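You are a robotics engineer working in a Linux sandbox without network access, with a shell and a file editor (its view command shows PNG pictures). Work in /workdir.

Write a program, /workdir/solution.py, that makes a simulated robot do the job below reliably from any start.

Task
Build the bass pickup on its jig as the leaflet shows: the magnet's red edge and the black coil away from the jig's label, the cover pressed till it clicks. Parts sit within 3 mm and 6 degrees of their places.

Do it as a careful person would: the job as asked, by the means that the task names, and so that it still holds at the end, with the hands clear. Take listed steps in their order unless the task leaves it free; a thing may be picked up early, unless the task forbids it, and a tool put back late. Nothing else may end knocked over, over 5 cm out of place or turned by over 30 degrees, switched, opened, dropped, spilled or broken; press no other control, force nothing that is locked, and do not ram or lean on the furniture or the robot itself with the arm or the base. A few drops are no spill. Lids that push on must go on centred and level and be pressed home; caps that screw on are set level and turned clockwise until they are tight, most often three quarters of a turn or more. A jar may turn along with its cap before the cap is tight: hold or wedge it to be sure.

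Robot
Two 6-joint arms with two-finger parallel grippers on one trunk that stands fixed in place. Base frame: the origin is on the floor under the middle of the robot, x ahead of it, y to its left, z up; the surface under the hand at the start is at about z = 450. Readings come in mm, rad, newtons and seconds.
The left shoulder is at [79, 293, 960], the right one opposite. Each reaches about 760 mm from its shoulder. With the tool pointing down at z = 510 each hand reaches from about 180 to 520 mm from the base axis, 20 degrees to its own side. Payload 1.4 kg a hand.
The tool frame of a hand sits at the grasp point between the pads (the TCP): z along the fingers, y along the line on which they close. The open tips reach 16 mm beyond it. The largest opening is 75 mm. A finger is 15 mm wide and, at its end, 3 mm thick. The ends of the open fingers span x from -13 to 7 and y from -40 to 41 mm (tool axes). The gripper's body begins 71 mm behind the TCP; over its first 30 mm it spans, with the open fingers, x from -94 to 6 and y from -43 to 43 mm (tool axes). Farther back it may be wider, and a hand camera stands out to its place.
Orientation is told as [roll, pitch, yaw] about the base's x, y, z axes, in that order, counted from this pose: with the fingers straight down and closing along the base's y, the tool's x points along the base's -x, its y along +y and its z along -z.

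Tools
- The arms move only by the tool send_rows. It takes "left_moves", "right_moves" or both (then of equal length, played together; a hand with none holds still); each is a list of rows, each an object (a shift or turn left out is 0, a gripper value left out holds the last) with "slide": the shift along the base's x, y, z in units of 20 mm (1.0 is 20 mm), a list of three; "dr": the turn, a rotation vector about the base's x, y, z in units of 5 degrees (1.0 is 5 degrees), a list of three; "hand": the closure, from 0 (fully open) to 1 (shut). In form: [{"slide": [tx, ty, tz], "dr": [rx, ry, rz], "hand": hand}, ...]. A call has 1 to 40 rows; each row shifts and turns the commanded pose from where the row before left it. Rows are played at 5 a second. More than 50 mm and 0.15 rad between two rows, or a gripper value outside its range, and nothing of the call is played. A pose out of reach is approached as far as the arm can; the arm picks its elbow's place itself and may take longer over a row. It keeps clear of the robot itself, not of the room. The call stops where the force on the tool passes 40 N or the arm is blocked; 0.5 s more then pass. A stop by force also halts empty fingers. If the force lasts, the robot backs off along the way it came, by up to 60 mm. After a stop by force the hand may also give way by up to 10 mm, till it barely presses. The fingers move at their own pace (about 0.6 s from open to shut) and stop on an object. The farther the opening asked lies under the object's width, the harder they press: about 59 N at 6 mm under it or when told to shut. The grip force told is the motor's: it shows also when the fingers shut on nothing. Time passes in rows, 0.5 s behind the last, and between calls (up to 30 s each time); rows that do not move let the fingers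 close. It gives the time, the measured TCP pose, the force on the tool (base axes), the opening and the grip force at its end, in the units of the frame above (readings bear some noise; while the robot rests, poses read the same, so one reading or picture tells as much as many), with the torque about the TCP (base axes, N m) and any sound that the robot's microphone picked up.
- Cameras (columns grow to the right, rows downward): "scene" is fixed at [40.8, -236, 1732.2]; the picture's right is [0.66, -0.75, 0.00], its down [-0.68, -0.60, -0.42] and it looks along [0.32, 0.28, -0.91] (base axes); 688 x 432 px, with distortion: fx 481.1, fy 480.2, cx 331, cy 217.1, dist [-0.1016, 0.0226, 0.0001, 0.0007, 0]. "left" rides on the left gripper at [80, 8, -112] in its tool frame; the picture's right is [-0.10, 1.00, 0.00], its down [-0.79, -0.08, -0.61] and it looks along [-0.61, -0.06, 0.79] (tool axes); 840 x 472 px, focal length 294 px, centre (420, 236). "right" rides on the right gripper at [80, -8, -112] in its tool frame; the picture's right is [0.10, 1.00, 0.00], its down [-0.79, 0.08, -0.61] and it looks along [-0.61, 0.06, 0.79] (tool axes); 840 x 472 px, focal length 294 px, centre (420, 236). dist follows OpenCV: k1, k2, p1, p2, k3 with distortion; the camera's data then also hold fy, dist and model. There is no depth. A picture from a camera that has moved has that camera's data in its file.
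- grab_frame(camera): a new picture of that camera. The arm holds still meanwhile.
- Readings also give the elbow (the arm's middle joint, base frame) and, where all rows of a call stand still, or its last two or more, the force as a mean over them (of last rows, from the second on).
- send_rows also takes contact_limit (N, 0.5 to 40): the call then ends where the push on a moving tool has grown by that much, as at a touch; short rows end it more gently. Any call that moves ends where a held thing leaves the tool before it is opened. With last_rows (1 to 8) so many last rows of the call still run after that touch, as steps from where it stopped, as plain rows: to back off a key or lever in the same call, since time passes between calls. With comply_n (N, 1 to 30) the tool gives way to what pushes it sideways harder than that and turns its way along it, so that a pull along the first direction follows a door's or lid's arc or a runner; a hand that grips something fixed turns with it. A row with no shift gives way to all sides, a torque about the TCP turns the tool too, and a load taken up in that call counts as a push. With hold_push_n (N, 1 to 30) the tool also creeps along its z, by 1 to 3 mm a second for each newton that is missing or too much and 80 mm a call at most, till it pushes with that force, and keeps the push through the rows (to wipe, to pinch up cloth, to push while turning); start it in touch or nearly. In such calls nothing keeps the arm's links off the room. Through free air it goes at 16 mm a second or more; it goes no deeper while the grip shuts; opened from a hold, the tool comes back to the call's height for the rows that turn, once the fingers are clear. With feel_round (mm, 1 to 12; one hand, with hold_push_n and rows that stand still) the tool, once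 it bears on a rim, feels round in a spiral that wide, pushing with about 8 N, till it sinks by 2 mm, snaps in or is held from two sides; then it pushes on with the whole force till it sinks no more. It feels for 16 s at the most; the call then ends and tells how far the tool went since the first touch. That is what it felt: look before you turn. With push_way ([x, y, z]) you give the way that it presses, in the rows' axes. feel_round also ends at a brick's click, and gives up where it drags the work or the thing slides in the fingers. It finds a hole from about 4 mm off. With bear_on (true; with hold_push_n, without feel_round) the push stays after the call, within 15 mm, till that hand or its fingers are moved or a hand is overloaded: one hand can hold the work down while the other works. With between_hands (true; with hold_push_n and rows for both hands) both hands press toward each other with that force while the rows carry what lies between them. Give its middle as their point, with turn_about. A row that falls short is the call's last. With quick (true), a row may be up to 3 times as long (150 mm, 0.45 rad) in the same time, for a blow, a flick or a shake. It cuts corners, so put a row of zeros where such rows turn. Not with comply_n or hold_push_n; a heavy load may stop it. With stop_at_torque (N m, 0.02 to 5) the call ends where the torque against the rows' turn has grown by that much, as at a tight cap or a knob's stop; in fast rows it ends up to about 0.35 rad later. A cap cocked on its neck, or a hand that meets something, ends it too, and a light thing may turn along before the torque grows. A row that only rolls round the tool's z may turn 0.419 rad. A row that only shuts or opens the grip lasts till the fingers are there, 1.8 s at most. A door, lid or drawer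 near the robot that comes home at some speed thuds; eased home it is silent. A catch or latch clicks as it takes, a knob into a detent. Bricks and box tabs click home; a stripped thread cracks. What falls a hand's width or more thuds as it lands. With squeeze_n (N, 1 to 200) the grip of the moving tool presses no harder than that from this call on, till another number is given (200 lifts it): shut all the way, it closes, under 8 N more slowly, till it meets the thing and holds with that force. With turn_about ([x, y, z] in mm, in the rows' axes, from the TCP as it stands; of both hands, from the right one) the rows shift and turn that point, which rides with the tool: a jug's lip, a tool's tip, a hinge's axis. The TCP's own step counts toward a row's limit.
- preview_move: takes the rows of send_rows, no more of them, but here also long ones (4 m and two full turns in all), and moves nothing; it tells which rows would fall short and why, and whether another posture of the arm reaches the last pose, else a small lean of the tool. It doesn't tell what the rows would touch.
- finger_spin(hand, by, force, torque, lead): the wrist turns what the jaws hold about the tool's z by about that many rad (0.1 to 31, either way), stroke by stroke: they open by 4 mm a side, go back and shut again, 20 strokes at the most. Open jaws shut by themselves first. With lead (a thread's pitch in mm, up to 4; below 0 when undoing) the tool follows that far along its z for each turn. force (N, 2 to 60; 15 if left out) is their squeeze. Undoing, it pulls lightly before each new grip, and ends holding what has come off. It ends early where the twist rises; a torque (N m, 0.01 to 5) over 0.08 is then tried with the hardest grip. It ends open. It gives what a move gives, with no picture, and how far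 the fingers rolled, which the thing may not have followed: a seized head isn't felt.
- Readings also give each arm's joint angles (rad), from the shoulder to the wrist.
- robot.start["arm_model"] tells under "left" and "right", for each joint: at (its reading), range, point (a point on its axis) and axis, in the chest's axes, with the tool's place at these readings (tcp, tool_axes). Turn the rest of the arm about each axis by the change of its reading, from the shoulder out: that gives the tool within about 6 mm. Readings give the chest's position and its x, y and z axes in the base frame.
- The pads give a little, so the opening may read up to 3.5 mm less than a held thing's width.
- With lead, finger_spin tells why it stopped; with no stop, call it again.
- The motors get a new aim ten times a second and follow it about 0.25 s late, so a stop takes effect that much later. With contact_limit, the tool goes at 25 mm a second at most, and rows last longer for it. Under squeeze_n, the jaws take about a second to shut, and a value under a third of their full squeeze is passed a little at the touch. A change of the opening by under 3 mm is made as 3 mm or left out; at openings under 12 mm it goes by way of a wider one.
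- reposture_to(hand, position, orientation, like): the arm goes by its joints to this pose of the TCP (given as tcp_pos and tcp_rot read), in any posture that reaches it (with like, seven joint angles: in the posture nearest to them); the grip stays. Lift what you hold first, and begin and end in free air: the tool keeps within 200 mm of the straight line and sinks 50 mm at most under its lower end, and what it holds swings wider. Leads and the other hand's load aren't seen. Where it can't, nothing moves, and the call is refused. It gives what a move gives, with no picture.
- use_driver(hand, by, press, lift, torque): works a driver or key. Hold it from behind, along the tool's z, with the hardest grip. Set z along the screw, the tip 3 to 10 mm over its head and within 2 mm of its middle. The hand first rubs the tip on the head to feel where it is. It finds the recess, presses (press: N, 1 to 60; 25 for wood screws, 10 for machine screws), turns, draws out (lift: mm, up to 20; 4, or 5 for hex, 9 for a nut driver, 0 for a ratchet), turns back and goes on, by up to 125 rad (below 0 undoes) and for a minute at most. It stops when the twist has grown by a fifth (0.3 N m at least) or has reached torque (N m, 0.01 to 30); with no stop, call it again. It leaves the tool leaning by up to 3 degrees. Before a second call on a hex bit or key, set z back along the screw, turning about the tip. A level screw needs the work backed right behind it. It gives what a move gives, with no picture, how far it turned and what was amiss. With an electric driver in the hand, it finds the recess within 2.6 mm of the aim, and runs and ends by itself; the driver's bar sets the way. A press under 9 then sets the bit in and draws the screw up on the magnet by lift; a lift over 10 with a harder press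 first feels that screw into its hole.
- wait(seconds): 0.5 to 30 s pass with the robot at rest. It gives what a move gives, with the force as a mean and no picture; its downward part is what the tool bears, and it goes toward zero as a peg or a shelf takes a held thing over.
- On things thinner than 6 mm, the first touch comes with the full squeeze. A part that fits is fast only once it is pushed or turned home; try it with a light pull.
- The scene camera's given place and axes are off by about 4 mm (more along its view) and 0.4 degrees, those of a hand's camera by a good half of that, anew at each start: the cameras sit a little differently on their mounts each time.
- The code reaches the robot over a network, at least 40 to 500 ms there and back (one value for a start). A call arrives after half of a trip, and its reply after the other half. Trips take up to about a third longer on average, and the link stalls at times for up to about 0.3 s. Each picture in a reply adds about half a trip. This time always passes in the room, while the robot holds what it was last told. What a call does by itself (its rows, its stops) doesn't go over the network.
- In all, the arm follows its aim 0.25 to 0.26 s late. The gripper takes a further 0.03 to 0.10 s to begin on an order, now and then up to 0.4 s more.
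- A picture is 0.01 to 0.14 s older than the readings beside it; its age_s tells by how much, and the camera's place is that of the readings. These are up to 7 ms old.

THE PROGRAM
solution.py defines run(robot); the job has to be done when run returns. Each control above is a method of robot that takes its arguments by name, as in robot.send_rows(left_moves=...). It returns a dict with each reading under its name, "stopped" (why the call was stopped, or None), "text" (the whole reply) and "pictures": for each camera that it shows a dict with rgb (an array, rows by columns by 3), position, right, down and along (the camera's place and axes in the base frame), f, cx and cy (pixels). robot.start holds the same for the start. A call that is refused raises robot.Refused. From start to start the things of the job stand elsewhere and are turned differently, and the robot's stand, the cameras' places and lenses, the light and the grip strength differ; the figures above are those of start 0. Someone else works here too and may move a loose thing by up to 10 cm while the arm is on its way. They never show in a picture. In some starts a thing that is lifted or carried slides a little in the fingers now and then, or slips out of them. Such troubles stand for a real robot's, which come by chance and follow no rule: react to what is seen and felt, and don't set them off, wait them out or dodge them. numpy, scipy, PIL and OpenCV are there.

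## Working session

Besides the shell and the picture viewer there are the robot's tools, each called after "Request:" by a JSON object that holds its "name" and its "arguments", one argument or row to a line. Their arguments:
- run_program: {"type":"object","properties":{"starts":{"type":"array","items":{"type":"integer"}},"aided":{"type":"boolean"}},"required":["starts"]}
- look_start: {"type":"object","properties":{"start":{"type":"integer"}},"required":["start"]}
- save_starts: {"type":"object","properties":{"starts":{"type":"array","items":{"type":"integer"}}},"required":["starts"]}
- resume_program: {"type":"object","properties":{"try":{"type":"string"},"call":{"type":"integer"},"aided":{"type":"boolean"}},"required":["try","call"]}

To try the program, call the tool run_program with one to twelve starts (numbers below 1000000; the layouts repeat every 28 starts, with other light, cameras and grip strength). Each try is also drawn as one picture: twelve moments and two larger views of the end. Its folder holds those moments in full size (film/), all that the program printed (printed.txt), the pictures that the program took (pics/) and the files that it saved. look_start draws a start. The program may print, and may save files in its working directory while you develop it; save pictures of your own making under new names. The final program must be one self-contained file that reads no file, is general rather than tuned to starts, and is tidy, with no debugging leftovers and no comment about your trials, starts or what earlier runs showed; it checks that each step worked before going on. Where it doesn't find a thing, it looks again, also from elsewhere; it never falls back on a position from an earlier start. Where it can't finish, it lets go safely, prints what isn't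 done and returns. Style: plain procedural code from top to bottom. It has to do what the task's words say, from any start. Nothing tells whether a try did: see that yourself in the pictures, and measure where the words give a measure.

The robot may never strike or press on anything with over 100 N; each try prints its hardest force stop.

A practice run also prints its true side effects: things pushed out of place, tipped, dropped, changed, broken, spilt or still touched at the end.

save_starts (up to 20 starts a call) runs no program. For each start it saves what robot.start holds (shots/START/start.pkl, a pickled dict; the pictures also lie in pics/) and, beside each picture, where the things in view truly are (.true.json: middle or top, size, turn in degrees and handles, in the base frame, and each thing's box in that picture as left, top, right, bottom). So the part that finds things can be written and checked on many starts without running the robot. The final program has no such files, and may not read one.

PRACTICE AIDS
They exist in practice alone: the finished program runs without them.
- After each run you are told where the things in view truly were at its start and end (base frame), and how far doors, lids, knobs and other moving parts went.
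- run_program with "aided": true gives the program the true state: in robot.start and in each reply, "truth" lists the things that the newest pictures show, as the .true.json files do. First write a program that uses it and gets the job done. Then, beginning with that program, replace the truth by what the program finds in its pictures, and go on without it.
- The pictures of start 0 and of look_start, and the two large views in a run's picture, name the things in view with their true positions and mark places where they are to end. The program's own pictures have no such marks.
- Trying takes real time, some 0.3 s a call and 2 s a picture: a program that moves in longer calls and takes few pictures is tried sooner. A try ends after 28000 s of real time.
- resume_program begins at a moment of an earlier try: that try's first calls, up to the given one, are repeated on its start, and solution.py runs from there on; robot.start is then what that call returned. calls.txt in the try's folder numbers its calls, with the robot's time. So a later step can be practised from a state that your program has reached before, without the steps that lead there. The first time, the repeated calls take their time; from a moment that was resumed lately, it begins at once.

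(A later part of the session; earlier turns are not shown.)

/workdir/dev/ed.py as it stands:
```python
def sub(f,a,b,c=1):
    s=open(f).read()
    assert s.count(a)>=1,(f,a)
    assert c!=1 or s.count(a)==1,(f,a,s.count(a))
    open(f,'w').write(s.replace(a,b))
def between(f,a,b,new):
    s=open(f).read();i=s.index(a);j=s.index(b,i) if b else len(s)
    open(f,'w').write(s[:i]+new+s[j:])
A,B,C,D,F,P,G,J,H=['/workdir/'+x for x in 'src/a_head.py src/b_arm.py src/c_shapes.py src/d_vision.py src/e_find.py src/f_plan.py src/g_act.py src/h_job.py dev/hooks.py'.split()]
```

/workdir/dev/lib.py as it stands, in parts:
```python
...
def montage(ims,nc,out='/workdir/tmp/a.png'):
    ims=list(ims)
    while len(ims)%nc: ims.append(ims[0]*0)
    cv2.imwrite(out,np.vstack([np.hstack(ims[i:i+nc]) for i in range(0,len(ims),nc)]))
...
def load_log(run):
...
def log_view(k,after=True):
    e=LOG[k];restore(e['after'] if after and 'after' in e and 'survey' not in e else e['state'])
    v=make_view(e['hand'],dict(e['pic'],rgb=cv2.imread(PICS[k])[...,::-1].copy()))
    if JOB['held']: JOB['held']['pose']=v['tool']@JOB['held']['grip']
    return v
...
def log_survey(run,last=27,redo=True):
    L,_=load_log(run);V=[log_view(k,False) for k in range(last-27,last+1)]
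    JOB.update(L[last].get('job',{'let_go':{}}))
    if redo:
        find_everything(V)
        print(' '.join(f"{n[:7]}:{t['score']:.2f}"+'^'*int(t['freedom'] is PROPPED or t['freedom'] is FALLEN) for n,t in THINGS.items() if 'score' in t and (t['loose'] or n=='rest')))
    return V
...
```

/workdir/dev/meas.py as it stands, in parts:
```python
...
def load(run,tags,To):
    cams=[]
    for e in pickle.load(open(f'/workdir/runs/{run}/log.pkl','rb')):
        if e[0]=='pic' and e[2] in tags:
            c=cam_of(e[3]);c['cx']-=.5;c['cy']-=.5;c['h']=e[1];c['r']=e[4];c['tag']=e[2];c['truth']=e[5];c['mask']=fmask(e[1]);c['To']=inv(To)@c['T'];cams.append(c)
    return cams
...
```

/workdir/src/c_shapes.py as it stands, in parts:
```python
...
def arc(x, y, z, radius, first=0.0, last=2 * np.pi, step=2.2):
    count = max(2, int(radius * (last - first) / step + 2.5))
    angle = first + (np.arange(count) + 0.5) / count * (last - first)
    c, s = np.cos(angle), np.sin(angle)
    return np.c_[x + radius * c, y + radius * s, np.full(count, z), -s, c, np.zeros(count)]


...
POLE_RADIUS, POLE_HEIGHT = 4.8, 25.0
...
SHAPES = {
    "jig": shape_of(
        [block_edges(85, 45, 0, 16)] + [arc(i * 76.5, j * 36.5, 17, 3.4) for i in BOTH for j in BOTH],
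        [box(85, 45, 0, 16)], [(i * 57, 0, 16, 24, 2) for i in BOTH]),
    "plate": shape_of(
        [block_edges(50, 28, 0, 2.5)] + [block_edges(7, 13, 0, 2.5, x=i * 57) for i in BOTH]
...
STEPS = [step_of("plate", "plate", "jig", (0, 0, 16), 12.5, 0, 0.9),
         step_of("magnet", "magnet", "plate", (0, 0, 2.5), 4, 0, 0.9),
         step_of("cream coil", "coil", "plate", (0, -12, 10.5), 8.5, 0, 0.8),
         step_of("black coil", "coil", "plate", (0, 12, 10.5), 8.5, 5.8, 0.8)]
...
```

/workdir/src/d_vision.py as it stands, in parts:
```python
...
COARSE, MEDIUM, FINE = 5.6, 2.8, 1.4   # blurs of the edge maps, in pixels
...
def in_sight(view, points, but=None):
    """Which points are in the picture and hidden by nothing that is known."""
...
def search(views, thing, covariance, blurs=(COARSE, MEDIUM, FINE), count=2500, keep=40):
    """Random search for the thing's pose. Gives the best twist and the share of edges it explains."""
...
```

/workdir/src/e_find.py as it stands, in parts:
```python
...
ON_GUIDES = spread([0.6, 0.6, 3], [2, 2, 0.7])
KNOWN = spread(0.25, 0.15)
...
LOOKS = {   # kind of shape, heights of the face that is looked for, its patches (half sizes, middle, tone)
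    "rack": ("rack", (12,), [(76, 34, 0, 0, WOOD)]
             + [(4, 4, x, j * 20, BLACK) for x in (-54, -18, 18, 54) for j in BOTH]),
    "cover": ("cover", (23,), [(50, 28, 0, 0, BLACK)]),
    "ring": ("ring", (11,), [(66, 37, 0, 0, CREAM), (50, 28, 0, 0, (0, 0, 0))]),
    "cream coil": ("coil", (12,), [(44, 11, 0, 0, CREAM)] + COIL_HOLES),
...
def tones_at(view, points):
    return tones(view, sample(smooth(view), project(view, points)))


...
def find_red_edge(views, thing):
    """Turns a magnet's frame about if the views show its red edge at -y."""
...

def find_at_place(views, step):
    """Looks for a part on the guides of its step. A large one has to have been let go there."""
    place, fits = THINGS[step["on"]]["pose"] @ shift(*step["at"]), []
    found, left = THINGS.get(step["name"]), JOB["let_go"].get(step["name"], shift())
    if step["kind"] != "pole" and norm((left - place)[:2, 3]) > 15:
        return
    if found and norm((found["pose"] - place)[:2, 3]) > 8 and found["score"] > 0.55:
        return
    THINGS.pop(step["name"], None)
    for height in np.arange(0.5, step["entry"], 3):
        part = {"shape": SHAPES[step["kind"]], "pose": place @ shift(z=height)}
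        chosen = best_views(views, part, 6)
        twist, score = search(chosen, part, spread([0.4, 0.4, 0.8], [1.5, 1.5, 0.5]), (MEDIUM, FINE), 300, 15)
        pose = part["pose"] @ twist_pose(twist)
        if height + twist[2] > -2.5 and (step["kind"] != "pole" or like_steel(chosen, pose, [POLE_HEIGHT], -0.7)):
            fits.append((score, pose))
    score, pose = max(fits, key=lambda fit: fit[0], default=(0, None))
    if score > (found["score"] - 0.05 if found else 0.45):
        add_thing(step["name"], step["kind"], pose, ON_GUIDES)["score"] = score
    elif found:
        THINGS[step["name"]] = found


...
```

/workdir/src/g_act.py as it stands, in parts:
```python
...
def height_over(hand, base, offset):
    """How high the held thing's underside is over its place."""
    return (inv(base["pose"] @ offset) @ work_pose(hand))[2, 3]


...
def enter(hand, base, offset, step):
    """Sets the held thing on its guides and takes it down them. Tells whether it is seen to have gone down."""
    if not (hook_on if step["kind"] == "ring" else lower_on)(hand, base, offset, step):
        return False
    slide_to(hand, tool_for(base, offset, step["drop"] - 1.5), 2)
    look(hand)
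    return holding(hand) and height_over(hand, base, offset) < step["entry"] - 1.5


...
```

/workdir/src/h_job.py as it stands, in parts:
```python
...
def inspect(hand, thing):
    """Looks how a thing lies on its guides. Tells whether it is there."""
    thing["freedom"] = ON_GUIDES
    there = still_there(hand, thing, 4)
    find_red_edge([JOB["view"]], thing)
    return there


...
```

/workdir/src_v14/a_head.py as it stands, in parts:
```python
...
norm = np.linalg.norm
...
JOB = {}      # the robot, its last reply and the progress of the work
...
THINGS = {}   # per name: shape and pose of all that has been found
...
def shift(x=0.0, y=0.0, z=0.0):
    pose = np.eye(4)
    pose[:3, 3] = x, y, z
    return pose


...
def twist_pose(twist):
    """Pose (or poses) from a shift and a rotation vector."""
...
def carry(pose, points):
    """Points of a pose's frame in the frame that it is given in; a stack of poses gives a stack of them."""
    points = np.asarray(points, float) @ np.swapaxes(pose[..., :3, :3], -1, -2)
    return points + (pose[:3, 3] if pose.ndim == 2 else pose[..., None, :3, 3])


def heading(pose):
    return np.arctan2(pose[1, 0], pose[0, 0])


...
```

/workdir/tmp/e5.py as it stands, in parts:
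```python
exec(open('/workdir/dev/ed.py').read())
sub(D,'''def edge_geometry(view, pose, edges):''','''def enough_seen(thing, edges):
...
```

```bash
cd /workdir && cat > tmp/t4.py <<'E'
import pickle,numpy as np
np.set_printoptions(precision=2,suppress=True,linewidth=170)
R=pickle.load(open('/workdir/tmp/holes.pkl','rb'));print(len(R))
for black in (True,False):
  for lo,hi in ((0,6),(6,12),(12,18),(18,25),(25,32),(32,40),(40,50),(50,70)):
    for filled in (True,False):
        S=[r for r in R if r[2]==black and r[3]==filled and lo<=r[4]<hi and r[5]<260]
        if len(S)>3:
            c=np.array([r[6] for r in S]);sc=np.array([r[7] for r in S])
            q=[0,2,10,50,90,98,100]
            print('black' if black else 'cream',lo,hi,'FULL ' if filled else 'empty',f'{len(S):4d}','tone',np.percentile(c.mean(1),q),'r-b',np.percentile(c[:,0]-c[:,2],[2,50,98]),'edge',np.percentile(sc,[2,50,98]))
E
python tmp/t4.py
```

```text
4020
black 0 6 FULL    46 tone [-0.59 -0.59 -0.48 -0.21 -0.04  0.01  0.03] r-b [-0.05  0.08  0.17] edge [0.2  0.58 0.7 ]
black 6 12 FULL   176 tone [-0.55 -0.46 -0.37 -0.23 -0.08  0.05  0.19] r-b [-0.08  0.12  0.22] edge [0.29 0.54 0.71]
black 6 12 empty   61 tone [-1.89 -1.88 -1.84 -1.69 -1.48 -1.42 -1.4 ] r-b [0.58 0.77 0.91] edge [0.25 0.43 0.57]
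black 12 18 FULL   280 tone [-1.24 -0.75 -0.52 -0.18  0.07  0.18  0.31] r-b [-0.14  0.06  0.22] edge [0.33 0.54 0.77]
black 12 18 empty   77 tone [-2.1  -1.97 -1.95 -1.55 -1.4  -1.34 -1.3 ] r-b [0.56 0.8  1.05] edge [0.31 0.41 0.51]
black 18 25 FULL   412 tone [-1.43 -1.03 -0.66 -0.14  0.25  0.43  0.6 ] r-b [-0.22  0.06  0.18] edge [0.33 0.55 0.76]
black 18 25 empty   67 tone [-1.9  -1.86 -1.81 -1.62 -1.48 -1.37 -1.29] r-b [0.66 0.91 1.11] edge [0.19 0.43 0.57]
black 25 32 FULL   212 tone [-1.19 -0.98 -0.53 -0.14  0.61  0.74  0.76] r-b [-0.22  0.04  0.21] edge [0.27 0.52 0.75]
black 25 32 empty   30 tone [-2.25 -2.22 -2.02 -1.73 -1.61 -1.57 -1.56] r-b [0.57 1.01 1.31] edge [0.19 0.31 0.5 ]
black 32 40 FULL   112 tone [-0.82 -0.75 -0.37  0.12  0.68  0.77  0.78] r-b [-0.18 -0.01  0.16] edge [0.28 0.5  0.67]
black 32 40 empty   11 tone [-2.16 -2.11 -1.91 -1.61 -1.27 -1.1  -1.05] r-b [-0.05  0.98  1.4 ] edge [0.06 0.16 0.34]
black 40 50 FULL   140 tone [-0.5  -0.38 -0.23  0.14  0.51  0.67  0.75] r-b [-0.18  0.04  0.19] edge [0.29 0.49 0.66]
black 40 50 empty   26 tone [-1.79 -1.63 -1.43 -0.98 -0.88 -0.58 -0.54] r-b [-0.21 -0.01  1.09] edge [0.05 0.11 0.2 ]
black 50 70 FULL   139 tone [-0.52 -0.27 -0.04  0.2   0.45  0.7   0.75] r-b [-0.1   0.05  0.14] edge [0.24 0.44 0.64]
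black 50 70 empty   65 tone [-1.35 -1.18 -1.05 -0.86 -0.57  0.1   0.12] r-b [-0.11 -0.01  0.08] edge [0.1  0.18 0.3 ]
cream 0 6 FULL     9 tone [-0.67 -0.66 -0.59 -0.32 -0.28 -0.22 -0.2 ] r-b [0.05 0.11 0.23] edge [0.32 0.5  0.6 ]
cream 0 6 empty  118 tone [-1.61 -1.55 -1.5  -1.36 -1.26 -1.19 -1.18] r-b [0.53 0.68 0.86] edge [0.43 0.67 0.82]
cream 6 12 FULL    60 tone [-0.62 -0.51 -0.39 -0.21 -0.07 -0.05  0.05] r-b [-0.    0.1   0.16] edge [0.25 0.57 0.74]
cream 6 12 empty  150 tone [-1.67 -1.66 -1.58 -1.38 -1.26 -1.18 -1.06] r-b [0.48 0.65 0.9 ] edge [0.34 0.6  0.77]
cream 12 18 FULL   128 tone [-1.03 -0.86 -0.52 -0.3  -0.11 -0.03 -0.  ] r-b [0.01 0.11 0.22] edge [0.33 0.59 0.76]
cream 12 18 empty  214 tone [-1.81 -1.74 -1.61 -1.37 -1.18 -1.07 -0.96] r-b [0.48 0.79 1.14] edge [0.26 0.49 0.67]
cream 18 25 FULL   118 tone [-1.28 -1.16 -0.97 -0.47 -0.01  0.2   0.33] r-b [-0.1   0.07  0.2 ] edge [0.26 0.59 0.74]
cream 18 25 empty  283 tone [-1.77 -1.68 -1.57 -1.29 -0.98 -0.78 -0.61] r-b [0.36 0.83 1.16] edge [0.18 0.37 0.57]
cream 25 32 FULL    49 tone [-1.02 -0.96 -0.9  -0.54  0.04  0.23  0.35] r-b [-0.14  0.03  0.12] edge [0.33 0.53 0.67]
cream 25 32 empty  193 tone [-1.91 -1.88 -1.73 -1.48 -1.04 -0.83 -0.38] r-b [0.4  0.98 1.42] edge [0.12 0.24 0.38]
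cream 32 40 FULL    25 tone [-1.05 -0.91 -0.4  -0.    0.19  0.3   0.34] r-b [-0.06  0.05  0.13] edge [0.37 0.55 0.66]
cream 32 40 empty  153 tone [-1.71 -1.67 -1.55 -0.91 -0.27 -0.    0.06] r-b [0.14 0.57 1.24] edge [0.03 0.14 0.25]
cream 40 50 FULL    40 tone [-0.23 -0.22  0.05  0.26  0.64  0.69  0.69] r-b [-0.1   0.04  0.14] edge [0.3  0.51 0.68]
cream 40 50 empty  151 tone [-0.57 -0.39 -0.14  0.24  0.5   0.57  0.65] r-b [0.01 0.15 0.36] edge [0.02 0.07 0.14]
cream 50 70 FULL    58 tone [-0.15 -0.11 -0.02  0.28  0.47  0.69  0.82] r-b [-0.09  0.06  0.16] edge [0.27 0.42 0.6 ]
cream 50 70 empty  159 tone [0.17 0.24 0.34 0.45 0.55 0.62 0.67] r-b [-0.02  0.17  0.29] edge [0.04 0.11 0.23]
```

```bash
cd /workdir && cat > tmp/e1.py <<'E'
exec(open('/workdir/dev/ed.py').read())
sub(G,'''height_over(hand, base, offset) < step["entry"] - 1.5''','''height_over(hand, base, offset) < (step["entry"] + step["drop"]) / 2 + 0.5''')
sub(F,'''def find_at_place(''','''def shows_copper(view, pose):
    """Whether a coil's winding shows where the top of a pole should be, as it does in an empty hole."""
    return np.median(tones_at(view, carry(pose, arc(0, 0, POLE_HEIGHT, 2.2)[:, :3])) @ [1, 0, -1]) > 0.3


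def find_at_place(''')
E
python tmp/e1.py
cat > tmp/t3.py <<'E'
exec(open('/workdir/dev/lib.py').read())
cv2.setNumThreads(1)
R=[]
runs=sorted(glob.glob('/workdir/runs/03[12]_start*'))[int(sys.argv[1])::2]
for run in runs:
    run=os.path.basename(run);L,_=load_log(run)
    for k,e in enumerate(L):
        if 'after' not in e or 'survey' in e or e.get('scope')!=4: continue
        T=e['after'][0]
        if 'black coil' not in T or T['black coil']['loose'] or T[e['sought']]['kind'] not in('pole','coil'): continue
        v=log_view(k)
        for s in STEPS[4:12]:
            pose=THINGS[s['on']]['pose']@shift(*s['at']);top=carry(pose,[0,0,25.])
            me=[t for t in THINGS.values() if t['kind']=='pole' and norm((t['pose']-pose)[:2,3])<6]
            if me and me[0]['name']!=e['sought']: continue
            if not me and not in_sight(v,carry(pose,arc(0,0,25.5,4)[:,:3])).all(): continue
            eye=v['pose'][:3,3]-top;ang=np.degrees(np.arccos(eye[2]/norm(eye)))
            p=me[0] if me else {'shape':SHAPES['pole'],'pose':pose}
            tw,sc=search([v],p,ON_GUIDES*1.6+KNOWN,(MEDIUM,FINE),900,25)
            c=np.median(tones_at(v,carry(p['pose']@twist_pose(tw),arc(0,0,25,2.2)[:,:3]))@[1,0,-1])
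            R.append((run,k,s['on'][0]=='b',bool(me),ang,sc,tw[2],c,e['score']))
pickle.dump(R,open(f'/workdir/tmp/holes{sys.argv[1]}.pkl','wb'))
E
python tmp/t3.py 0 & python tmp/t3.py 1; wait
cat > tmp/t4.py <<'E'
import pickle,numpy as np
np.set_printoptions(precision=2,suppress=True,linewidth=170)
R=sum((pickle.load(open(f'/workdir/tmp/holes{i}.pkl','rb')) for i in (0,1)),[]);print(len(R))
for black in (True,False):
  for lo,hi in ((0,12),(12,25),(25,32),(32,40),(40,70)):
    for filled in (True,False):
        S=np.array([r[4:] for r in R if r[2]==black and r[3]==filled and lo<=r[4]<hi],float)
        if len(S):
            q=[0,5,50,95,100]
            print('black' if black else 'cream',lo,hi,'FULL ' if filled else 'empty',f'{len(S):4d}','score',np.percentile(S[:,1],q),'z',np.percentile(S[:,2],q),'r-b',np.percentile(S[:,3],q))
print([r for r in R if not r[3] and r[7]<0.3 and r[6]>-2.5 and r[5]>.25])
print([r for r in R if r[3] and (r[7]>0.25 or r[5]<.35)])
E
python tmp/t4.py
```

```text
515
black 0 12 FULL    10 score [0.74 0.74 0.82 0.88 0.91] z [-0.15  0.32  3.82 10.35 10.79] r-b [0.02 0.05 0.16 0.19 0.19]
black 0 12 empty   14 score [0.73 0.74 0.81 0.85 0.85] z [-3.4  -3.02 -0.42  2.72  3.38] r-b [0.69 0.71 0.79 0.87 0.87]
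black 12 25 FULL    39 score [0.71 0.73 0.83 0.91 0.95] z [-2.63 -1.65  1.39  4.06  5.84] r-b [-0.1  -0.01  0.05  0.16  0.25]
black 12 25 empty   33 score [0.53 0.57 0.7  0.83 0.84] z [-7.22 -6.    2.24  5.88 10.48] r-b [0.49 0.55 0.8  0.92 0.96]
black 25 32 FULL    15 score [0.67 0.68 0.78 0.85 0.86] z [-1.25 -0.77  0.65  3.69  4.49] r-b [-0.06 -0.04  0.02  0.12  0.14]
black 25 32 empty    8 score [0.65 0.66 0.75 0.8  0.8 ] z [-2.35 -2.27 -0.39  4.3   4.55] r-b [0.96 0.97 1.08 1.16 1.18]
black 32 40 FULL     1 score [0.72 0.72 0.72 0.72 0.72] z [1.25 1.25 1.25 1.25 1.25] r-b [0.08 0.08 0.08 0.08 0.08]
black 32 40 empty    1 score [0.62 0.62 0.62 0.62 0.62] z [-0.62 -0.62 -0.62 -0.62 -0.62] r-b [1.2 1.2 1.2 1.2 1.2]
black 40 70 FULL    11 score [0.47 0.5  0.58 0.7  0.72] z [-1.07 -0.61  1.44  3.54  4.07] r-b [-0.04 -0.02  0.05  0.12  0.15]
black 40 70 empty   15 score [0.5  0.55 0.6  0.63 0.65] z [-4.66 -4.53 -2.89 -1.   -0.25] r-b [0.59 0.65 1.03 1.18 1.18]
cream 0 12 FULL     8 score [0.56 0.58 0.71 0.83 0.85] z [-2.42 -2.41  1.28  6.76  8.49] r-b [0.04 0.06 0.13 0.5  0.62]
cream 0 12 empty   63 score [0.7  0.74 0.8  0.88 0.91] z [-4.01 -2.32  4.17  8.32 13.06] r-b [0.52 0.56 0.68 0.89 0.92]
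cream 12 25 FULL    37 score [0.59 0.6  0.72 0.83 0.86] z [-7.49 -4.58 -1.26  2.05  5.26] r-b [-0.1  -0.08  0.05  0.14  0.2 ]
cream 12 25 empty  118 score [0.66 0.72 0.81 0.87 0.92] z [-6.65 -2.15  2.08  6.23  7.46] r-b [0.45 0.5  0.65 0.92 1.11]
cream 25 32 FULL    25 score [0.6  0.61 0.71 0.8  0.84] z [-4.48 -3.46 -0.93  0.72  1.81] r-b [-0.12 -0.09  0.01  0.08  0.1 ]
cream 25 32 empty   44 score [0.66 0.69 0.76 0.83 0.85] z [-4.19 -2.1  -0.09  2.86  3.61] r-b [0.54 0.57 0.93 1.29 1.34]
cream 32 40 FULL     2 score [0.66 0.66 0.67 0.68 0.68] z [-0.18 -0.18 -0.17 -0.16 -0.16] r-b [-0.06 -0.05  0.02  0.09  0.1 ]
cream 32 40 empty   24 score [0.59 0.63 0.7  0.75 0.78] z [-4.85 -4.19 -2.26  0.79  0.99] r-b [0.76 0.83 1.16 1.44 1.47]
cream 40 70 FULL     4 score [0.52 0.54 0.61 0.64 0.64] z [-1.83 -1.6  -0.04  1.04  1.18] r-b [0.05 0.05 0.09 0.32 0.35]
cream 40 70 empty   43 score [0.52 0.54 0.6  0.67 0.73] z [-7.99 -7.64 -4.97 -2.13  5.25] r-b [0.55 0.61 1.17 1.48 1.58]
[]
[('031_start24', 213, False, True, np.float64(57.55894092009115), np.float64(0.6009049773755656), np.float64(-0.31638320282494486), np.float64(0.35455888672731817), np.float64(0.4816608996539792)), ('032_start49', 197, False, True, np.float64(5.927879136643504), np.float64(0.8463667820069204), np.float64(0.41366810690199285), np.float64(0.6235469579696655), np.float64(0.8544405997693195)), ('032_start34', 130, False, True, np.float64(4.212786996907904), np.float64(0.7852364475201846), np.float64(0.8327834359774547), np.float64(0.2712637484073639), np.float64(0.7856978085351788))]
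```

```bash
cd /workdir && for s in 46 41 32 35; do echo "=== $s"; grep -E "SURVEY|enter False|LOST|pick False|SETDOWN|place False|SEATED.*False|at place|PLAN.*(FALLEN|EDGE|none)| to None|CUT|RECOVER|press" runs/032_start$s/out.txt | cut -c1-190; done
```

```text
=== 46
  132 SURVEY#27 True cover:0.64^ ring:0.77 cream c:0.75 black c:0.68 magnet:0.87 plate:0.78 rest:0.81 pole 1:0.56 pole 2:0.55 pole 3:0.53 pole 4:0.52 pole 5:0.51 pole 6:0.49 pole 7:0.49 pole
  352  pick False open 41.20 off 
  482 SURVEY#87 True rest:0.81 cover:0.80 ring:0.82 pole 1:0.57 pole 2:0.57 pole 3:0.55 pole 4:0.50 pole 5:0.50 pole 6:0.50 pole 7:0.47 pole 8:0.46
  626 SURVEY#115 True rest:0.81 cover:0.62^ ring:0.85 black c:0.48 pole 1:0.57 pole 2:0.54 pole 3:0.52 pole 4:0.50 pole 5:0.50 pole 6:0.50 pole 7:0.49 pole 8:0.48
  705   enter False [ 1.1  0.7  7.4 -0.1 -0.3 -0.1] [-1.8, -0.5, -0.2]
  735  SEATED black coil False [ 0.1 -0.   2.9 -0.1  3.9  0. ]
  776   press False [ 0.01 -0.23  0.01] (439,-89) yaw105 lean14 4N:0.0 8N:-0.1 1N:0.0
  781  SEATED black coil False [ 0.   0.1  3.1 -0.1  5.   0.5]
  814   press False [-0.43  0.02  0.21] (441,-88) yaw75 lean10 5N:0.0 8N:0.0 2N:0.2
  819  SEATED black coil False [ 0.2 -0.   4.1 -0.9  7.4  0.2]
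  848   press False [-0.38  0.11 -0.11] (442,-89) yaw75 lean12 3N:0.1 7N:-0.3 2N:-0.1
  853  SEATED black coil False [ 0.2 -0.1  3.9 -1.6  7.5  0.1]
  984 SURVEY#169 True rest:0.81 cover:0.52 ring:0.83 black c:0.78^ pole 1:0.56 pole 2:0.56 pole 3:0.50 pole 4:0.50 pole 5:0.49 pole 6:0.49 pole 7:0.48 pole 8:0.47
 1126   enter False [-0.3  0.1 20.4  0.1 -0.1  0.2] [-3.2, 5.1, -0.8]
 1158   enter False [ 0.1  0.8 20.5  0.4  0.1  0.1] [-3.3, 4.7, -0.8]
 1177   enter False [-0.9  1.2 21.   0.2  0.2 -0. ] [-2.5, 2.0, -0.8]
 1639   enter False [-0.1  0.1 18.6 -0.3 -0.2 -0.1] [0.8, -1.7, 1.2]
 1726   enter False [ 0.9  2.  25.   0.6 -0.4 -0.1] [-0.6, 0.4, 2.7]
 1748   enter False [-0.7  2.4 25.   0.4 -0.7  0. ] [-1.4, 0.8, 2.5]
 1771   enter False [-0.2  0.7 24.6  0.4 -1.   0.2] [3.8, 2.4, 3.2]
 1795   enter False [-0.7  1.8 24.5  0.3 -0.9  0.3] [-0.2, -0.3, 2.9]
 1817   enter False [ 0.5  1.3 23.6  0.8 -1.3  0.2] [-2.6, -0.3, 1.7]
 1840   enter False [-0.5  1.7 25.   0.5 -0.7  0.1] [-1.4, -1.5, 2.2]
 1842  place False
 1861  SETDOWN True 26 [ 545. -300.  740.] (545,-308) yaw90 lean-5
 1870  pick False open 74.50 off 
 2006 SURVEY#338 True rest:0.81 ring:0.82 cover:0.79
 2100  SEATED cover False [-0.3 -0.1  1.4 -0.3  0.4 -0.1]
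 2142   press True [ 1.2  -2.42 -1.31] (429,-84) yaw30 lean10 4N:0.0 9N:-0.1 13N:-0.3 14N:-0.4 17N:-0.5 19N:-0.8 21N:-1.9 24N:-3.1 2N:-1.3
=== 41
  152 SURVEY#27 True cover:0.67 ring:0.73 cream c:0.64 black c:0.68 magnet:0.82 plate:0.74 rest:0.81 pole 1:0.53 pole 2:0.53 pole 3:0.50 pole 4:0.48 pole 5:0.45 pole 6:0.44 pole 7:0.42 pole 
  186  pick False open 66.20 off 
  335 SURVEY#56 True rest:0.81 cover:0.70 ring:0.80 cream c:0.64 black c:0.71 magnet:0.87 plate:0.77 pole 1:0.54 pole 2:0.51 pole 3:0.49 pole 4:0.45 pole 5:0.41 pole 6:0.41 pole 7:0.41 pole 
  719   enter False [-1.1 -1.2 19.1 -0.  -0.2  0.4] [-4.9, -1.2, -0.1]
  817  to None
  840  SETDOWN True 26 [420. 250. 740.] (415,241) yaw60 lean45
 1250   enter False [ 0.1 -0.3 20.3 -0.1 -0.2 -0.2] [-2.2, -1.8, 0.3]
 1277   enter False [-0.5 -0.5 20.4  0.2  0.   0.3] [0.3, 0.1, 0.9]
 1306   enter False [-0.5  0.4 20.6  0.4  0.3  0.2] [-1.0, 0.0, -0.6]
 1345   enter False [-0.5 -0.5 20.4  0.   0.5  0.2] [-1.0, -1.0, 0.4]
 1375   enter False [-0.9 -0.4 20.5  0.3  1.   0.5] [-0.7, 0.2, 0.6]
 1404   enter False [-0.5 -0.3 20.6  0.2  0.5  0.2] [1.6, 1.2, 1.4]
 1407  place False
 1432  SETDOWN True 26 [ 320. -250.  740.] (321,-252) yaw-60 lean-6
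 1490   enter False [-0.8  1.4 18.9  0.3  0.7 -0.2] [3.1, 0.3, 3.6]
 1678  SEATED cover False [ 0.1  0.1  2.  -0.2  0.2 -0.1]
 1736   press True [-0.58 -0.46 -1.55] (466,-36) yaw30 lean10 4N:-0.6 10N:-1.2 13N:-1.5 16N:-1.9 18N:-2.6 19N:-3.2 20N:-3.7 23N:-4.4 0N:-1.6
=== 32
  135 SURVEY#27 True cover:0.49 ring:0.72 cream c:0.68 black c:0.74 magnet:0.86 plate:0.67^ rest:0.77 pole 1:0.59 pole 2:0.55 pole 3:0.52 pole 4:0.51 pole 5:0.48 pole 6:0.48 pole 7:0.44 pole
  888  pick False open 74.40 off 
 1021 SURVEY#185 True rest:0.77 cover:0.47 ring:0.84
 1055  pick False open 75.20 off 
 1188 SURVEY#215 True rest:0.77 cover:0.75 ring:0.83
 1265  SEATED cover False [-0.6 -0.2  1.1  0.5  0.1 -0.1]
 1305   press True [-0.44 -0.18 -1.22] (421,59) yaw-47 lean10 3N:0.1 8N:-0.2 12N:-0.5 15N:-0.6 19N:-1.0 20N:-1.2 21N:-3.2 24N:-3.4 1N:-1.2
=== 35
  149 SURVEY#27 True cover:0.78 ring:0.79 cream c:0.58 black c:0.74 plate:0.80^ rest:0.80 pole 1:0.54 pole 2:0.54 pole 3:0.53 pole 4:0.50 pole 5:0.48 pole 6:0.47 pole 7:0.43 pole 8:0.37
  401 SURVEY#67 True rest:0.80 cover:0.82 ring:0.84 cream c:0.62 black c:0.78 magnet:0.89 pole 1:0.60 pole 2:0.57 pole 3:0.56 pole 4:0.51 pole 5:0.48 pole 6:0.47 pole 7:0.47 pole 8:0.42
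  897   enter False [ 0.3  1.5 20.4  0.5 -0.4 -0.1] [4.0, -3.2, 1.8]
 1071   enter False [-0.3 -0.  19.  -0.3 -0.1  0. ] [0.1, -0.2, -0.2]
 1113   enter False [-0.7 -2.6 20.2 -0.5 -0.3  0.2] [-4.5, -2.7, 0.3]
 1142   enter False [ 1.1 -1.2 20.4 -0.3 -0.1 -0. ] [0.0, -0.1, 0.6]
 1416   enter False [-0.3  0.4 20.2 -0.   0.3  0. ] [-4.6, -3.1, -1.1]
 1452  SEATED cover False [-0.1  0.4  1.6 -0.1  0.  -0. ]
 1507   press True [-0.37  1.12 -1.28] (472,24) yaw-28 lean10 5N:-0.4 12N:-1.1 14N:-1.8 15N:-1.9 16N:-2.1 20N:-4.0 22N:-4.3 3N:-1.3
```

```bash
cd /workdir && cat > tmp/e1.py <<'E'
exec(open('/workdir/dev/ed.py').read())
sub(F,"@ [1, 0, -1]) > 0.3","@ [1, 0, -1]) > 0.4")
sub(J,'''    find_red_edge([JOB["view"]], thing)
    return there
''','''    find_red_edge([JOB["view"]], thing)
    return there and not (thing["kind"] == "pole" and shows_copper(JOB["view"], thing["pose"]))
''')
E
python tmp/e1.py
cat > tmp/t5.py <<'E'
exec(open('/workdir/dev/lib.py').read())
import re
cv2.setNumThreads(1)
jobs=[]
for f in sorted(glob.glob('/workdir/runs/03[12]_start*/out.txt')):
    for l in open(f):
        m=re.search(r'SURVEY#(\d+) True (.*)',l)
        if m: jobs.append((f.split('/')[-2],int(m.group(1)),m.group(2)))
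for run,k,old in jobs[int(sys.argv[1])::2]:
    print(run,k);print('  old',re.sub(r'pole \d:','',old));print('  new',end=' ')
    log_survey(run,k,True);sys.stdout.flush()
E
(OMP_NUM_THREADS=1 python tmp/t5.py 0 > tmp/o0.txt 2>&1 & OMP_NUM_THREADS=1 python tmp/t5.py 1 > tmp/o1.txt 2>&1; wait); cat tmp/o0.txt tmp/o1.txt | sed 's/pole [0-9]://g'
```

```text
Still running in the background as job /tmp/bash_jobs.1000/b0bac3d0f86d (pid 23490).
```

```bash
cat /tmp/bash_jobs.1000/b0bac3d0f86d/stdout | cut -c1-170
```

```text
031_start22 27
  old cover:0.72 ring:0.74 cream c:0.63 black c:0.67 magnet:0.85 plate:0.71^ rest:0.77 0.60 0.56 0.51 0.50 0.47 0.47 0.47 0.43
  new cover:0.74 ring:0.76 cream c:0.64 black c:0.66 magnet:0.85 plate:0.75^ rest:0.79 0.60 0.56 0.51 0.50 0.48 0.47 0.47 0.42
031_start24 27
  old cover:0.75 ring:0.77 cream c:0.68 black c:0.70 magnet:0.87 plate:0.66 rest:0.81 0.60 0.57 0.55 0.54 0.54 0.53 0.49 0.46
  new cover:0.76 ring:0.77 cream c:0.71 black c:0.69 magnet:0.86 plate:0.66 rest:0.81 0.59 0.57 0.55 0.55 0.54 0.54 0.48 0.46
031_start25 27
  old cover:0.73 ring:0.75 cream c:0.68 black c:0.67 magnet:0.84 plate:0.77^ 0.57 0.56 0.52 0.51 0.50 0.50 0.46 0.43
  new cover:0.74 ring:0.74 cream c:0.67 black c:0.68 magnet:0.83 plate:0.78^ 0.57 0.55 0.52 0.51 0.51 0.50 0.46 0.43
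031_start28 27
  old cover:0.75 ring:0.78 cream c:0.67 black c:0.70 magnet:0.73 plate:0.73^ rest:0.80 0.57 0.55 0.53 0.51 0.50 0.47 0.46 0.41
  new cover:0.73 ring:0.78 cream c:0.68 black c:0.70 magnet:0.72 plate:0.72^ rest:0.82 0.57 0.56 0.53 0.51 0.50 0.47 0.47 0.40
031_start31 27
  old cover:0.77 ring:0.72 cream c:0.67 black c:0.71 magnet:0.79 plate:0.69 rest:0.78 0.54 0.50 0.50 0.50 0.47 0.46 0.44 0.38
  new cover:0.77 ring:0.72 cream c:0.67 black c:0.71 magnet:0.80 plate:0.71 rest:0.78 0.54 0.50 0.50 0.50 0.47 0.46 0.44 0.38
031_start8 27
  old cover:0.76 ring:0.70 cream c:0.65 black c:0.72 magnet:0.88 plate:0.79^ 0.53 0.49 0.48 0.46 0.45 0.45 0.39 0.36
  new cover:0.76 ring:0.68 cream c:0.66 black c:0.70 magnet:0.88 plate:0.79^ 0.53 0.49 0.48 0.46 0.46 0.45 0.39 0.36
032_start32 27
  old cover:0.49 ring:0.72 cream c:0.68 black c:0.74 magnet:0.86 plate:0.67^ rest:0.77 0.59 0.55 0.52 0.51 0.48 0.48 0.44 0.39
  new cover:0.75 ring:0.72 cream c:0.71 black c:0.74 magnet:0.86 plate:0.66^ rest:0.79 0.59 0.55 0.51 0.50 0.48 0.48 0.44 0.39
032_start32 215
  old rest:0.77 cover:0.75 ring:0.83
  new rest:0.77 cover:0.76 ring:0.83
032_start34 191
  old cover:0.70 ring:0.82 rest:0.80
  new cover:0.70 ring:0.84 rest:0.81
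032_start35 67
  old rest:0.80 cover:0.82 ring:0.84 cream c:0.62 black c:0.78 magnet:0.89 0.60 0.57 0.56 0.51 0.48 0.47 0.47 0.42
  new rest:0.80 cover:0.82 ring:0.84 cream c:0.62 black c:0.79 magnet:0.89 0.61 0.57 0.56 0.51 0.48 0.47 0.47 0.41
032_start37 196
  old rest:0.77 cover:0.50 ring:0.84
  new rest:0.77 cover:0.76 ring:0.85
032_start37 254
  old rest:0.77 cover:0.46 ring:0.83
  new rest:0.77 cover:0.76 ring:0.83
032_start41 27
  old cover:0.67 ring:0.73 cream c:0.64 black c:0.68 magnet:0.82 plate:0.74 rest:0.81 0.53 0.53 0.50 0.48 0.45 0.44 0.42 0.32
  new cover:0.66 ring:0.73 cream c:0.64 black c:0.72 magnet:0.82 plate:0.73 rest:0.81 0.54 0.53 0.49 0.48 0.45 0.44 0.42 0.31
032_start45 27
  old cover:0.76 ring:0.76 cream c:0.70 black c:0.75 magnet:0.80 plate:0.76 rest:0.81 0.54 0.54 0.51 0.51 0.50 0.49 0.46 0.46
  new cover:0.76 ring:0.76 cream c:0.70 black c:0.75 magnet:0.80 plate:0.77 rest:0.81 0.54 0.54 0.51 0.51 0.50 0.49 0.46 0.46
032_start46 87
  old rest:0.81 cover:0.80 ring:0.82 0.57 0.57 0.55 0.50 0.50 0.50 0.47 0.46
  new rest:0.81 cover:0.82 ring:0.82 0.56 0.56 0.55 0.51 0.50 0.49 0.47 0.46
032_start46 169
  old rest:0.81 cover:0.52 ring:0.83 black c:0.78^ 0.56 0.56 0.50 0.50 0.49 0.49 0.48 0.47
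  new rest:0.81 cover:0.83 ring:0.83 black c:0.76^ 0.56 0.56 0.50 0.50 0.50 0.49 0.49 0.48
032_start49 27
  old cover:0.77 ring:0.84 cream c:0.69 black c:0.73 magnet:0.88 plate:0.77 rest:0.77 0.59 0.58 0.53 0.52 0.51 0.48 0.45 0.26^
  new cover:0.77 ring:0.83 cream c:0.68 black c:0.73 magnet:0.88 plate:0.77 rest:0.77 0.59 0.58 0.52 0.52 0.51 0.48 0.46 0.30^
031_start23 27
  old cover:0.71 ring:0.79 cream c:0.67 black c:0.68 magnet:0.77 plate:0.77 rest:0.82 0.60 0.55 0.53 0.49 0.47 0.46 0.45 0.41
  new cover:0.74 ring:0.82 cream c:0.72 black c:0.70 magnet:0.77 plate:0.78 rest:0.81 0.60 0.55 0.53 0.49 0.48 0.46 0.45 0.40
031_start24 79
  old rest:0.81 cover:0.80 ring:0.69 cream c:0.66 black c:0.65 0.62 0.55 0.55 0.51 0.49 0.47 0.46 0.43
  new rest:0.81 cover:0.80 ring:0.68 cream c:0.66 black c:0.65 0.62 0.55 0.54 0.51 0.49 0.47 0.46 0.43
031_start25 199
  old rest:0.78 ring:0.83
  new rest:0.78 ring:0.83
031_start30 27
  old cover:0.77 ring:0.79 cream c:0.68 black c:0.76 magnet:0.86 plate:0.76 rest:0.81 0.58 0.57 0.57 0.53 0.50 0.49 0.47 0.45
  new cover:0.78 ring:0.80 cream c:0.68 black c:0.77 magnet:0.86 plate:0.76 rest:0.83 0.58 0.57 0.57 0.53 0.50 0.49 0.46 0.45
031_start5 27
  old cover:0.74 ring:0.82 cream c:0.77 black c:0.79 magnet:0.86 plate:0.77^ 0.61 0.61 0.59 0.58 0.58 0.57 0.55 0.49
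  new cover:0.76 ring:0.82 cream c:0.77 black c:0.78 magnet:0.86 plate:0.78^ 0.61 0.60 0.58 0.58 0.57 0.56 0.55 0.49
032_start26 27
  old cover:0.72 ring:0.76 cream c:0.61 black c:0.64 magnet:0.80 plate:0.66 rest:0.81 0.55 0.53 0.49 0.46 0.43 0.42 0.41 0.36
  new cover:0.74 ring:0.77 cream c:0.61 black c:0.66 magnet:0.81 plate:0.66 rest:0.81 0.55 0.53 0.48 0.46 0.42 0.42 0.41 0.36
032_start32 185
  old rest:0.77 cover:0.47 ring:0.84
  new rest:0.77 cover:0.75 ring:0.83
032_start34 27
  old cover:0.73 ring:0.82 cream c:0.71 black c:0.74 magnet:0.82 plate:0.76^ 0.52 0.51 0.51 0.50 0.50 0.47 0.45 0.44
  new cover:0.73 ring:0.81 cream c:0.71 black c:0.74 magnet:0.85 plate:0.75^ 0.52 0.52 0.51 0.51 0.50 0.48 0.45 0.44
032_start35 27
  old cover:0.78 ring:0.79 cream c:0.58 black c:0.74 plate:0.80^ rest:0.80 0.54 0.54 0.53 0.50 0.48 0.47 0.43 0.37
  new cover:0.79 ring:0.79 cream c:0.58 black c:0.74 plate:0.80^ rest:0.80 0.54 0.54 0.53 0.50 0.48 0.46 0.44 0.38
032_start37 27
  old cover:0.47 ring:0.82 cream c:0.65 black c:0.72 magnet:0.88 plate:0.77^ rest:0.77 0.57 0.56 0.50 0.48 0.47 0.45 0.41 0.40
  new cover:0.76 ring:0.82 cream c:0.65 black c:0.73 magnet:0.88 plate:0.76^ rest:0.81 0.56 0.56 0.50 0.48 0.47 0.45 0.42 0.39
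032_start37 225
  old rest:0.77 cover:0.50 ring:0.85
  new rest:0.77 cover:0.77 ring:0.85
032_start38 27
  old cover:0.73 ring:0.77 cream c:0.62 black c:0.75 magnet:0.83 plate:0.74^ rest:0.69 0.55 0.54 0.53 0.52 0.51 0.48 0.43 0.39
  new cover:0.77 ring:0.77 cream c:0.61 black c:0.74 magnet:0.82 plate:0.75^ rest:0.72 0.55 0.54 0.52 0.52 0.51 0.48 0.44 0.39
032_start41 56
  old rest:0.81 cover:0.70 ring:0.80 cream c:0.64 black c:0.71 magnet:0.87 plate:0.77 0.54 0.51 0.49 0.45 0.41 0.41 0.41 0.37
  new rest:0.81 cover:0.71 ring:0.82 cream c:0.64 black c:0.71 magnet:0.87 plate:0.77 0.54 0.51 0.49 0.45 0.41 0.41 0.41 0.37
032_start46 27
  old cover:0.64^ ring:0.77 cream c:0.75 black c:0.68 magnet:0.87 plate:0.78 rest:0.81 0.56 0.55 0.53 0.52 0.51 0.49 0.49 0.46
  new cover:0.79 ring:0.77 cream c:0.75 black c:0.69 magnet:0.88 plate:0.78 rest:0.80 0.56 0.55 0.53 0.53 0.51 0.49 0.49 0.47
032_start46 115
  old rest:0.81 cover:0.62^ ring:0.85 black c:0.48 0.57 0.54 0.52 0.50 0.50 0.50 0.49 0.48
  new rest:0.81 cover:0.84 ring:0.84 black c:0.77 0.57 0.54 0.52 0.51 0.50 0.50 0.49 0.48
032_start46 338
  old rest:0.81 ring:0.82 cover:0.79
  new rest:0.81 ring:0.81 cover:0.79
032_start49 185
  old rest:0.77 cover:0.81 ring:0.83 0.32^
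  new rest:0.77 cover:0.82 ring:0.82 0.33^
```

```bash
cd /workdir && cat > tmp/t1.py <<'E'
exec(open('/workdir/dev/lib.py').read())
ims=[]
_lp=likely_places
def likely_places(m,p):
    r=_lp(m,p)
    if p is LOOKS[want][2]:
        print([np.round(x,2) for x in sorted(r,reverse=True)[:6]])
        ims.append(cv2.resize(np.clip(np.exp(m)*135-10,0,255).astype(np.uint8)[...,::-1],None,fx=2.2,fy=2.2)[::-1,::-1])
    return r
_fg=fit_guess
def fit_guess(views,kind,*a):
    r=_fg(views,kind,*a)
    if kind==LOOKS[want][0]: print('   ',round(r['score'],2),a[1][:3,3],r['pose'][:3,3],np.degrees(heading(r['pose'])).round())
    return r
want='magnet';V=log_survey('032_start35',27)
load_log('032_start35');print(LOG[67]['after'][0]['magnet']['pose'])
want='black coil';V=log_survey('032_start46',87)
print(LOG[115]['after'][0]['black coil']['pose'],LOG[27]['after'][0]['black coil']['pose'])
montage(ims,2)
E
python tmp/t1.py
```

```text
[array([   0.82,  250.  , -208.  ,    1.57]), array([  0.78, 250.  , -78.  ,   4.71]), array([  0.78, 248.  ,  38.  ,   4.71]), array([   0.76,  250.  , -110.  ,    4.71]), array([   0.74,  342.  , -114.  ,    0.17]), array([   0.68,  652.  , -238.  ,    0.  ])]
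    0.34 [ 250. -208.  740.] [ 255.43 -209.25  739.89] 92.0
    0.33 [ 250. -208.  740.] [ 255.51 -208.39  740.06] 92.0
    0.29 [250. -78. 740.] [242.87 -80.27 740.08] -88.0
    0.38 [250. -78. 740.] [243.53 -80.23 731.2 ] -88.0
    0.26 [248.  38. 740.] [252.51  36.91 739.7 ] -89.0
    0.28 [248.  38. 740.] [248.73  36.13 734.5 ] -88.0
    0.28 [ 250. -110.  740.] [ 244.52 -116.52  739.97] -88.0
    0.38 [ 250. -110.  740.] [ 245.54 -116.14  729.94] -87.0
    0.25 [ 256.08 -228.24  739.88] [ 256.32 -226.17  739.9 ] 92.0
    0.29 [ 255.74 -218.25  739.89] [ 256.13 -215.83  739.85] 93.0
    0.34 [ 255.13 -200.26  739.9 ] [ 255.32 -201.61  740.05] 92.0
    0.34 [ 254.79 -190.27  739.9 ] [ 254.9  -191.34  739.95] 91.0
    0.36 [242.84 -61.25 730.79] [243.18 -62.24 731.02] -88.0
    0.36 [243.2  -71.24 731.01] [243.35 -70.22 731.07] -88.0
    0.37 [243.86 -89.22 731.39] [243.69 -80.87 731.23] -89.0
    0.35 [244.22 -99.21 731.61] [244.85 -98.04 731.51] -87.0
cover:0.79 ring:0.79 cream c:0.58 black c:0.74 plate:0.80^ rest:0.81 pole 1:0.54 pole 2:0.54 pole 3:0.53 pole 4:0.50 pole 5:0.48 pole 6:0.47 pole 7:0.44 pole 8:0.38
[[ -0.63  -0.78  -0.   310.98]
 [  0.78  -0.63   0.    -0.51]
 [ -0.     0.     1.   739.98]
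 [  0.     0.     0.     1.  ]]
[array([  0.78, 432.  , 416.  ,   0.  ]), array([  0.78, 468.  , 416.  ,   0.  ]), array([  0.77, 452.  , 416.  ,   0.  ]), array([  0.77, 514.  , 416.  ,   0.  ]), array([   0.76,  614.  , -286.  ,    2.71]), array([   0.74,  316.  , -218.  ,    2.27])]
    0.2 [432. 416. 740.] [429.74 423.9  739.92] -0.0
    0.21 [432. 416. 740.] [433.89 422.87 740.97] 1.0
    0.22 [468. 416. 740.] [468.35 423.73 739.92] 1.0
    0.22 [468. 416. 740.] [464.64 420.44 744.66] 1.0
    0.19 [452. 416. 740.] [453.77 423.86 740.  ] -1.0
    0.19 [452. 416. 740.] [452.94 421.66 743.28] 0.0
    0.18 [514. 416. 740.] [514.79 423.47 740.05] -0.0
    0.21 [514. 416. 740.] [510.22 420.28 748.17] 1.0
    0.2 [449.35 423.42 739.93] [443.47 424.12 740.01] 0.0
    0.18 [459.35 423.58 739.92] [458.92 423.66 739.92] 1.0
    0.2 [477.35 423.88 739.91] [478.46 424.46 739.87] 1.0
    0.2 [487.35 424.04 739.91] [485.21 423.59 739.92] 0.0
    0.16 [410.74 423.96 739.93] [416.07 424.14 739.86] -0.0
    0.2 [420.74 423.93 739.93] [425.72 423.83 740.09] -1.0
    0.21 [438.74 423.88 739.91] [434.29 423.79 739.88] -1.0
    0.2 [448.74 423.85 739.9 ] [443.97 423.66 739.94] -1.0
rest:0.81 cover:0.83 ring:0.82 pole 1:0.57 pole 2:0.57 pole 3:0.55 pole 4:0.51 pole 5:0.50 pole 6:0.49 pole 7:0.48 pole 8:0.46
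[[  -0.95   -0.32   -0.    618.46]
 [   0.32   -0.95    0.   -286.86]
 [  -0.      0.      1.    739.93]
 [   0.      0.      0.      1.  ]] [[  -0.94   -0.35    0.    557.6 ]
 [   0.35   -0.94   -0.   -246.62]
 [   0.     -0.      1.    740.33]
 [   0.      0.      0.      1.  ]]
```

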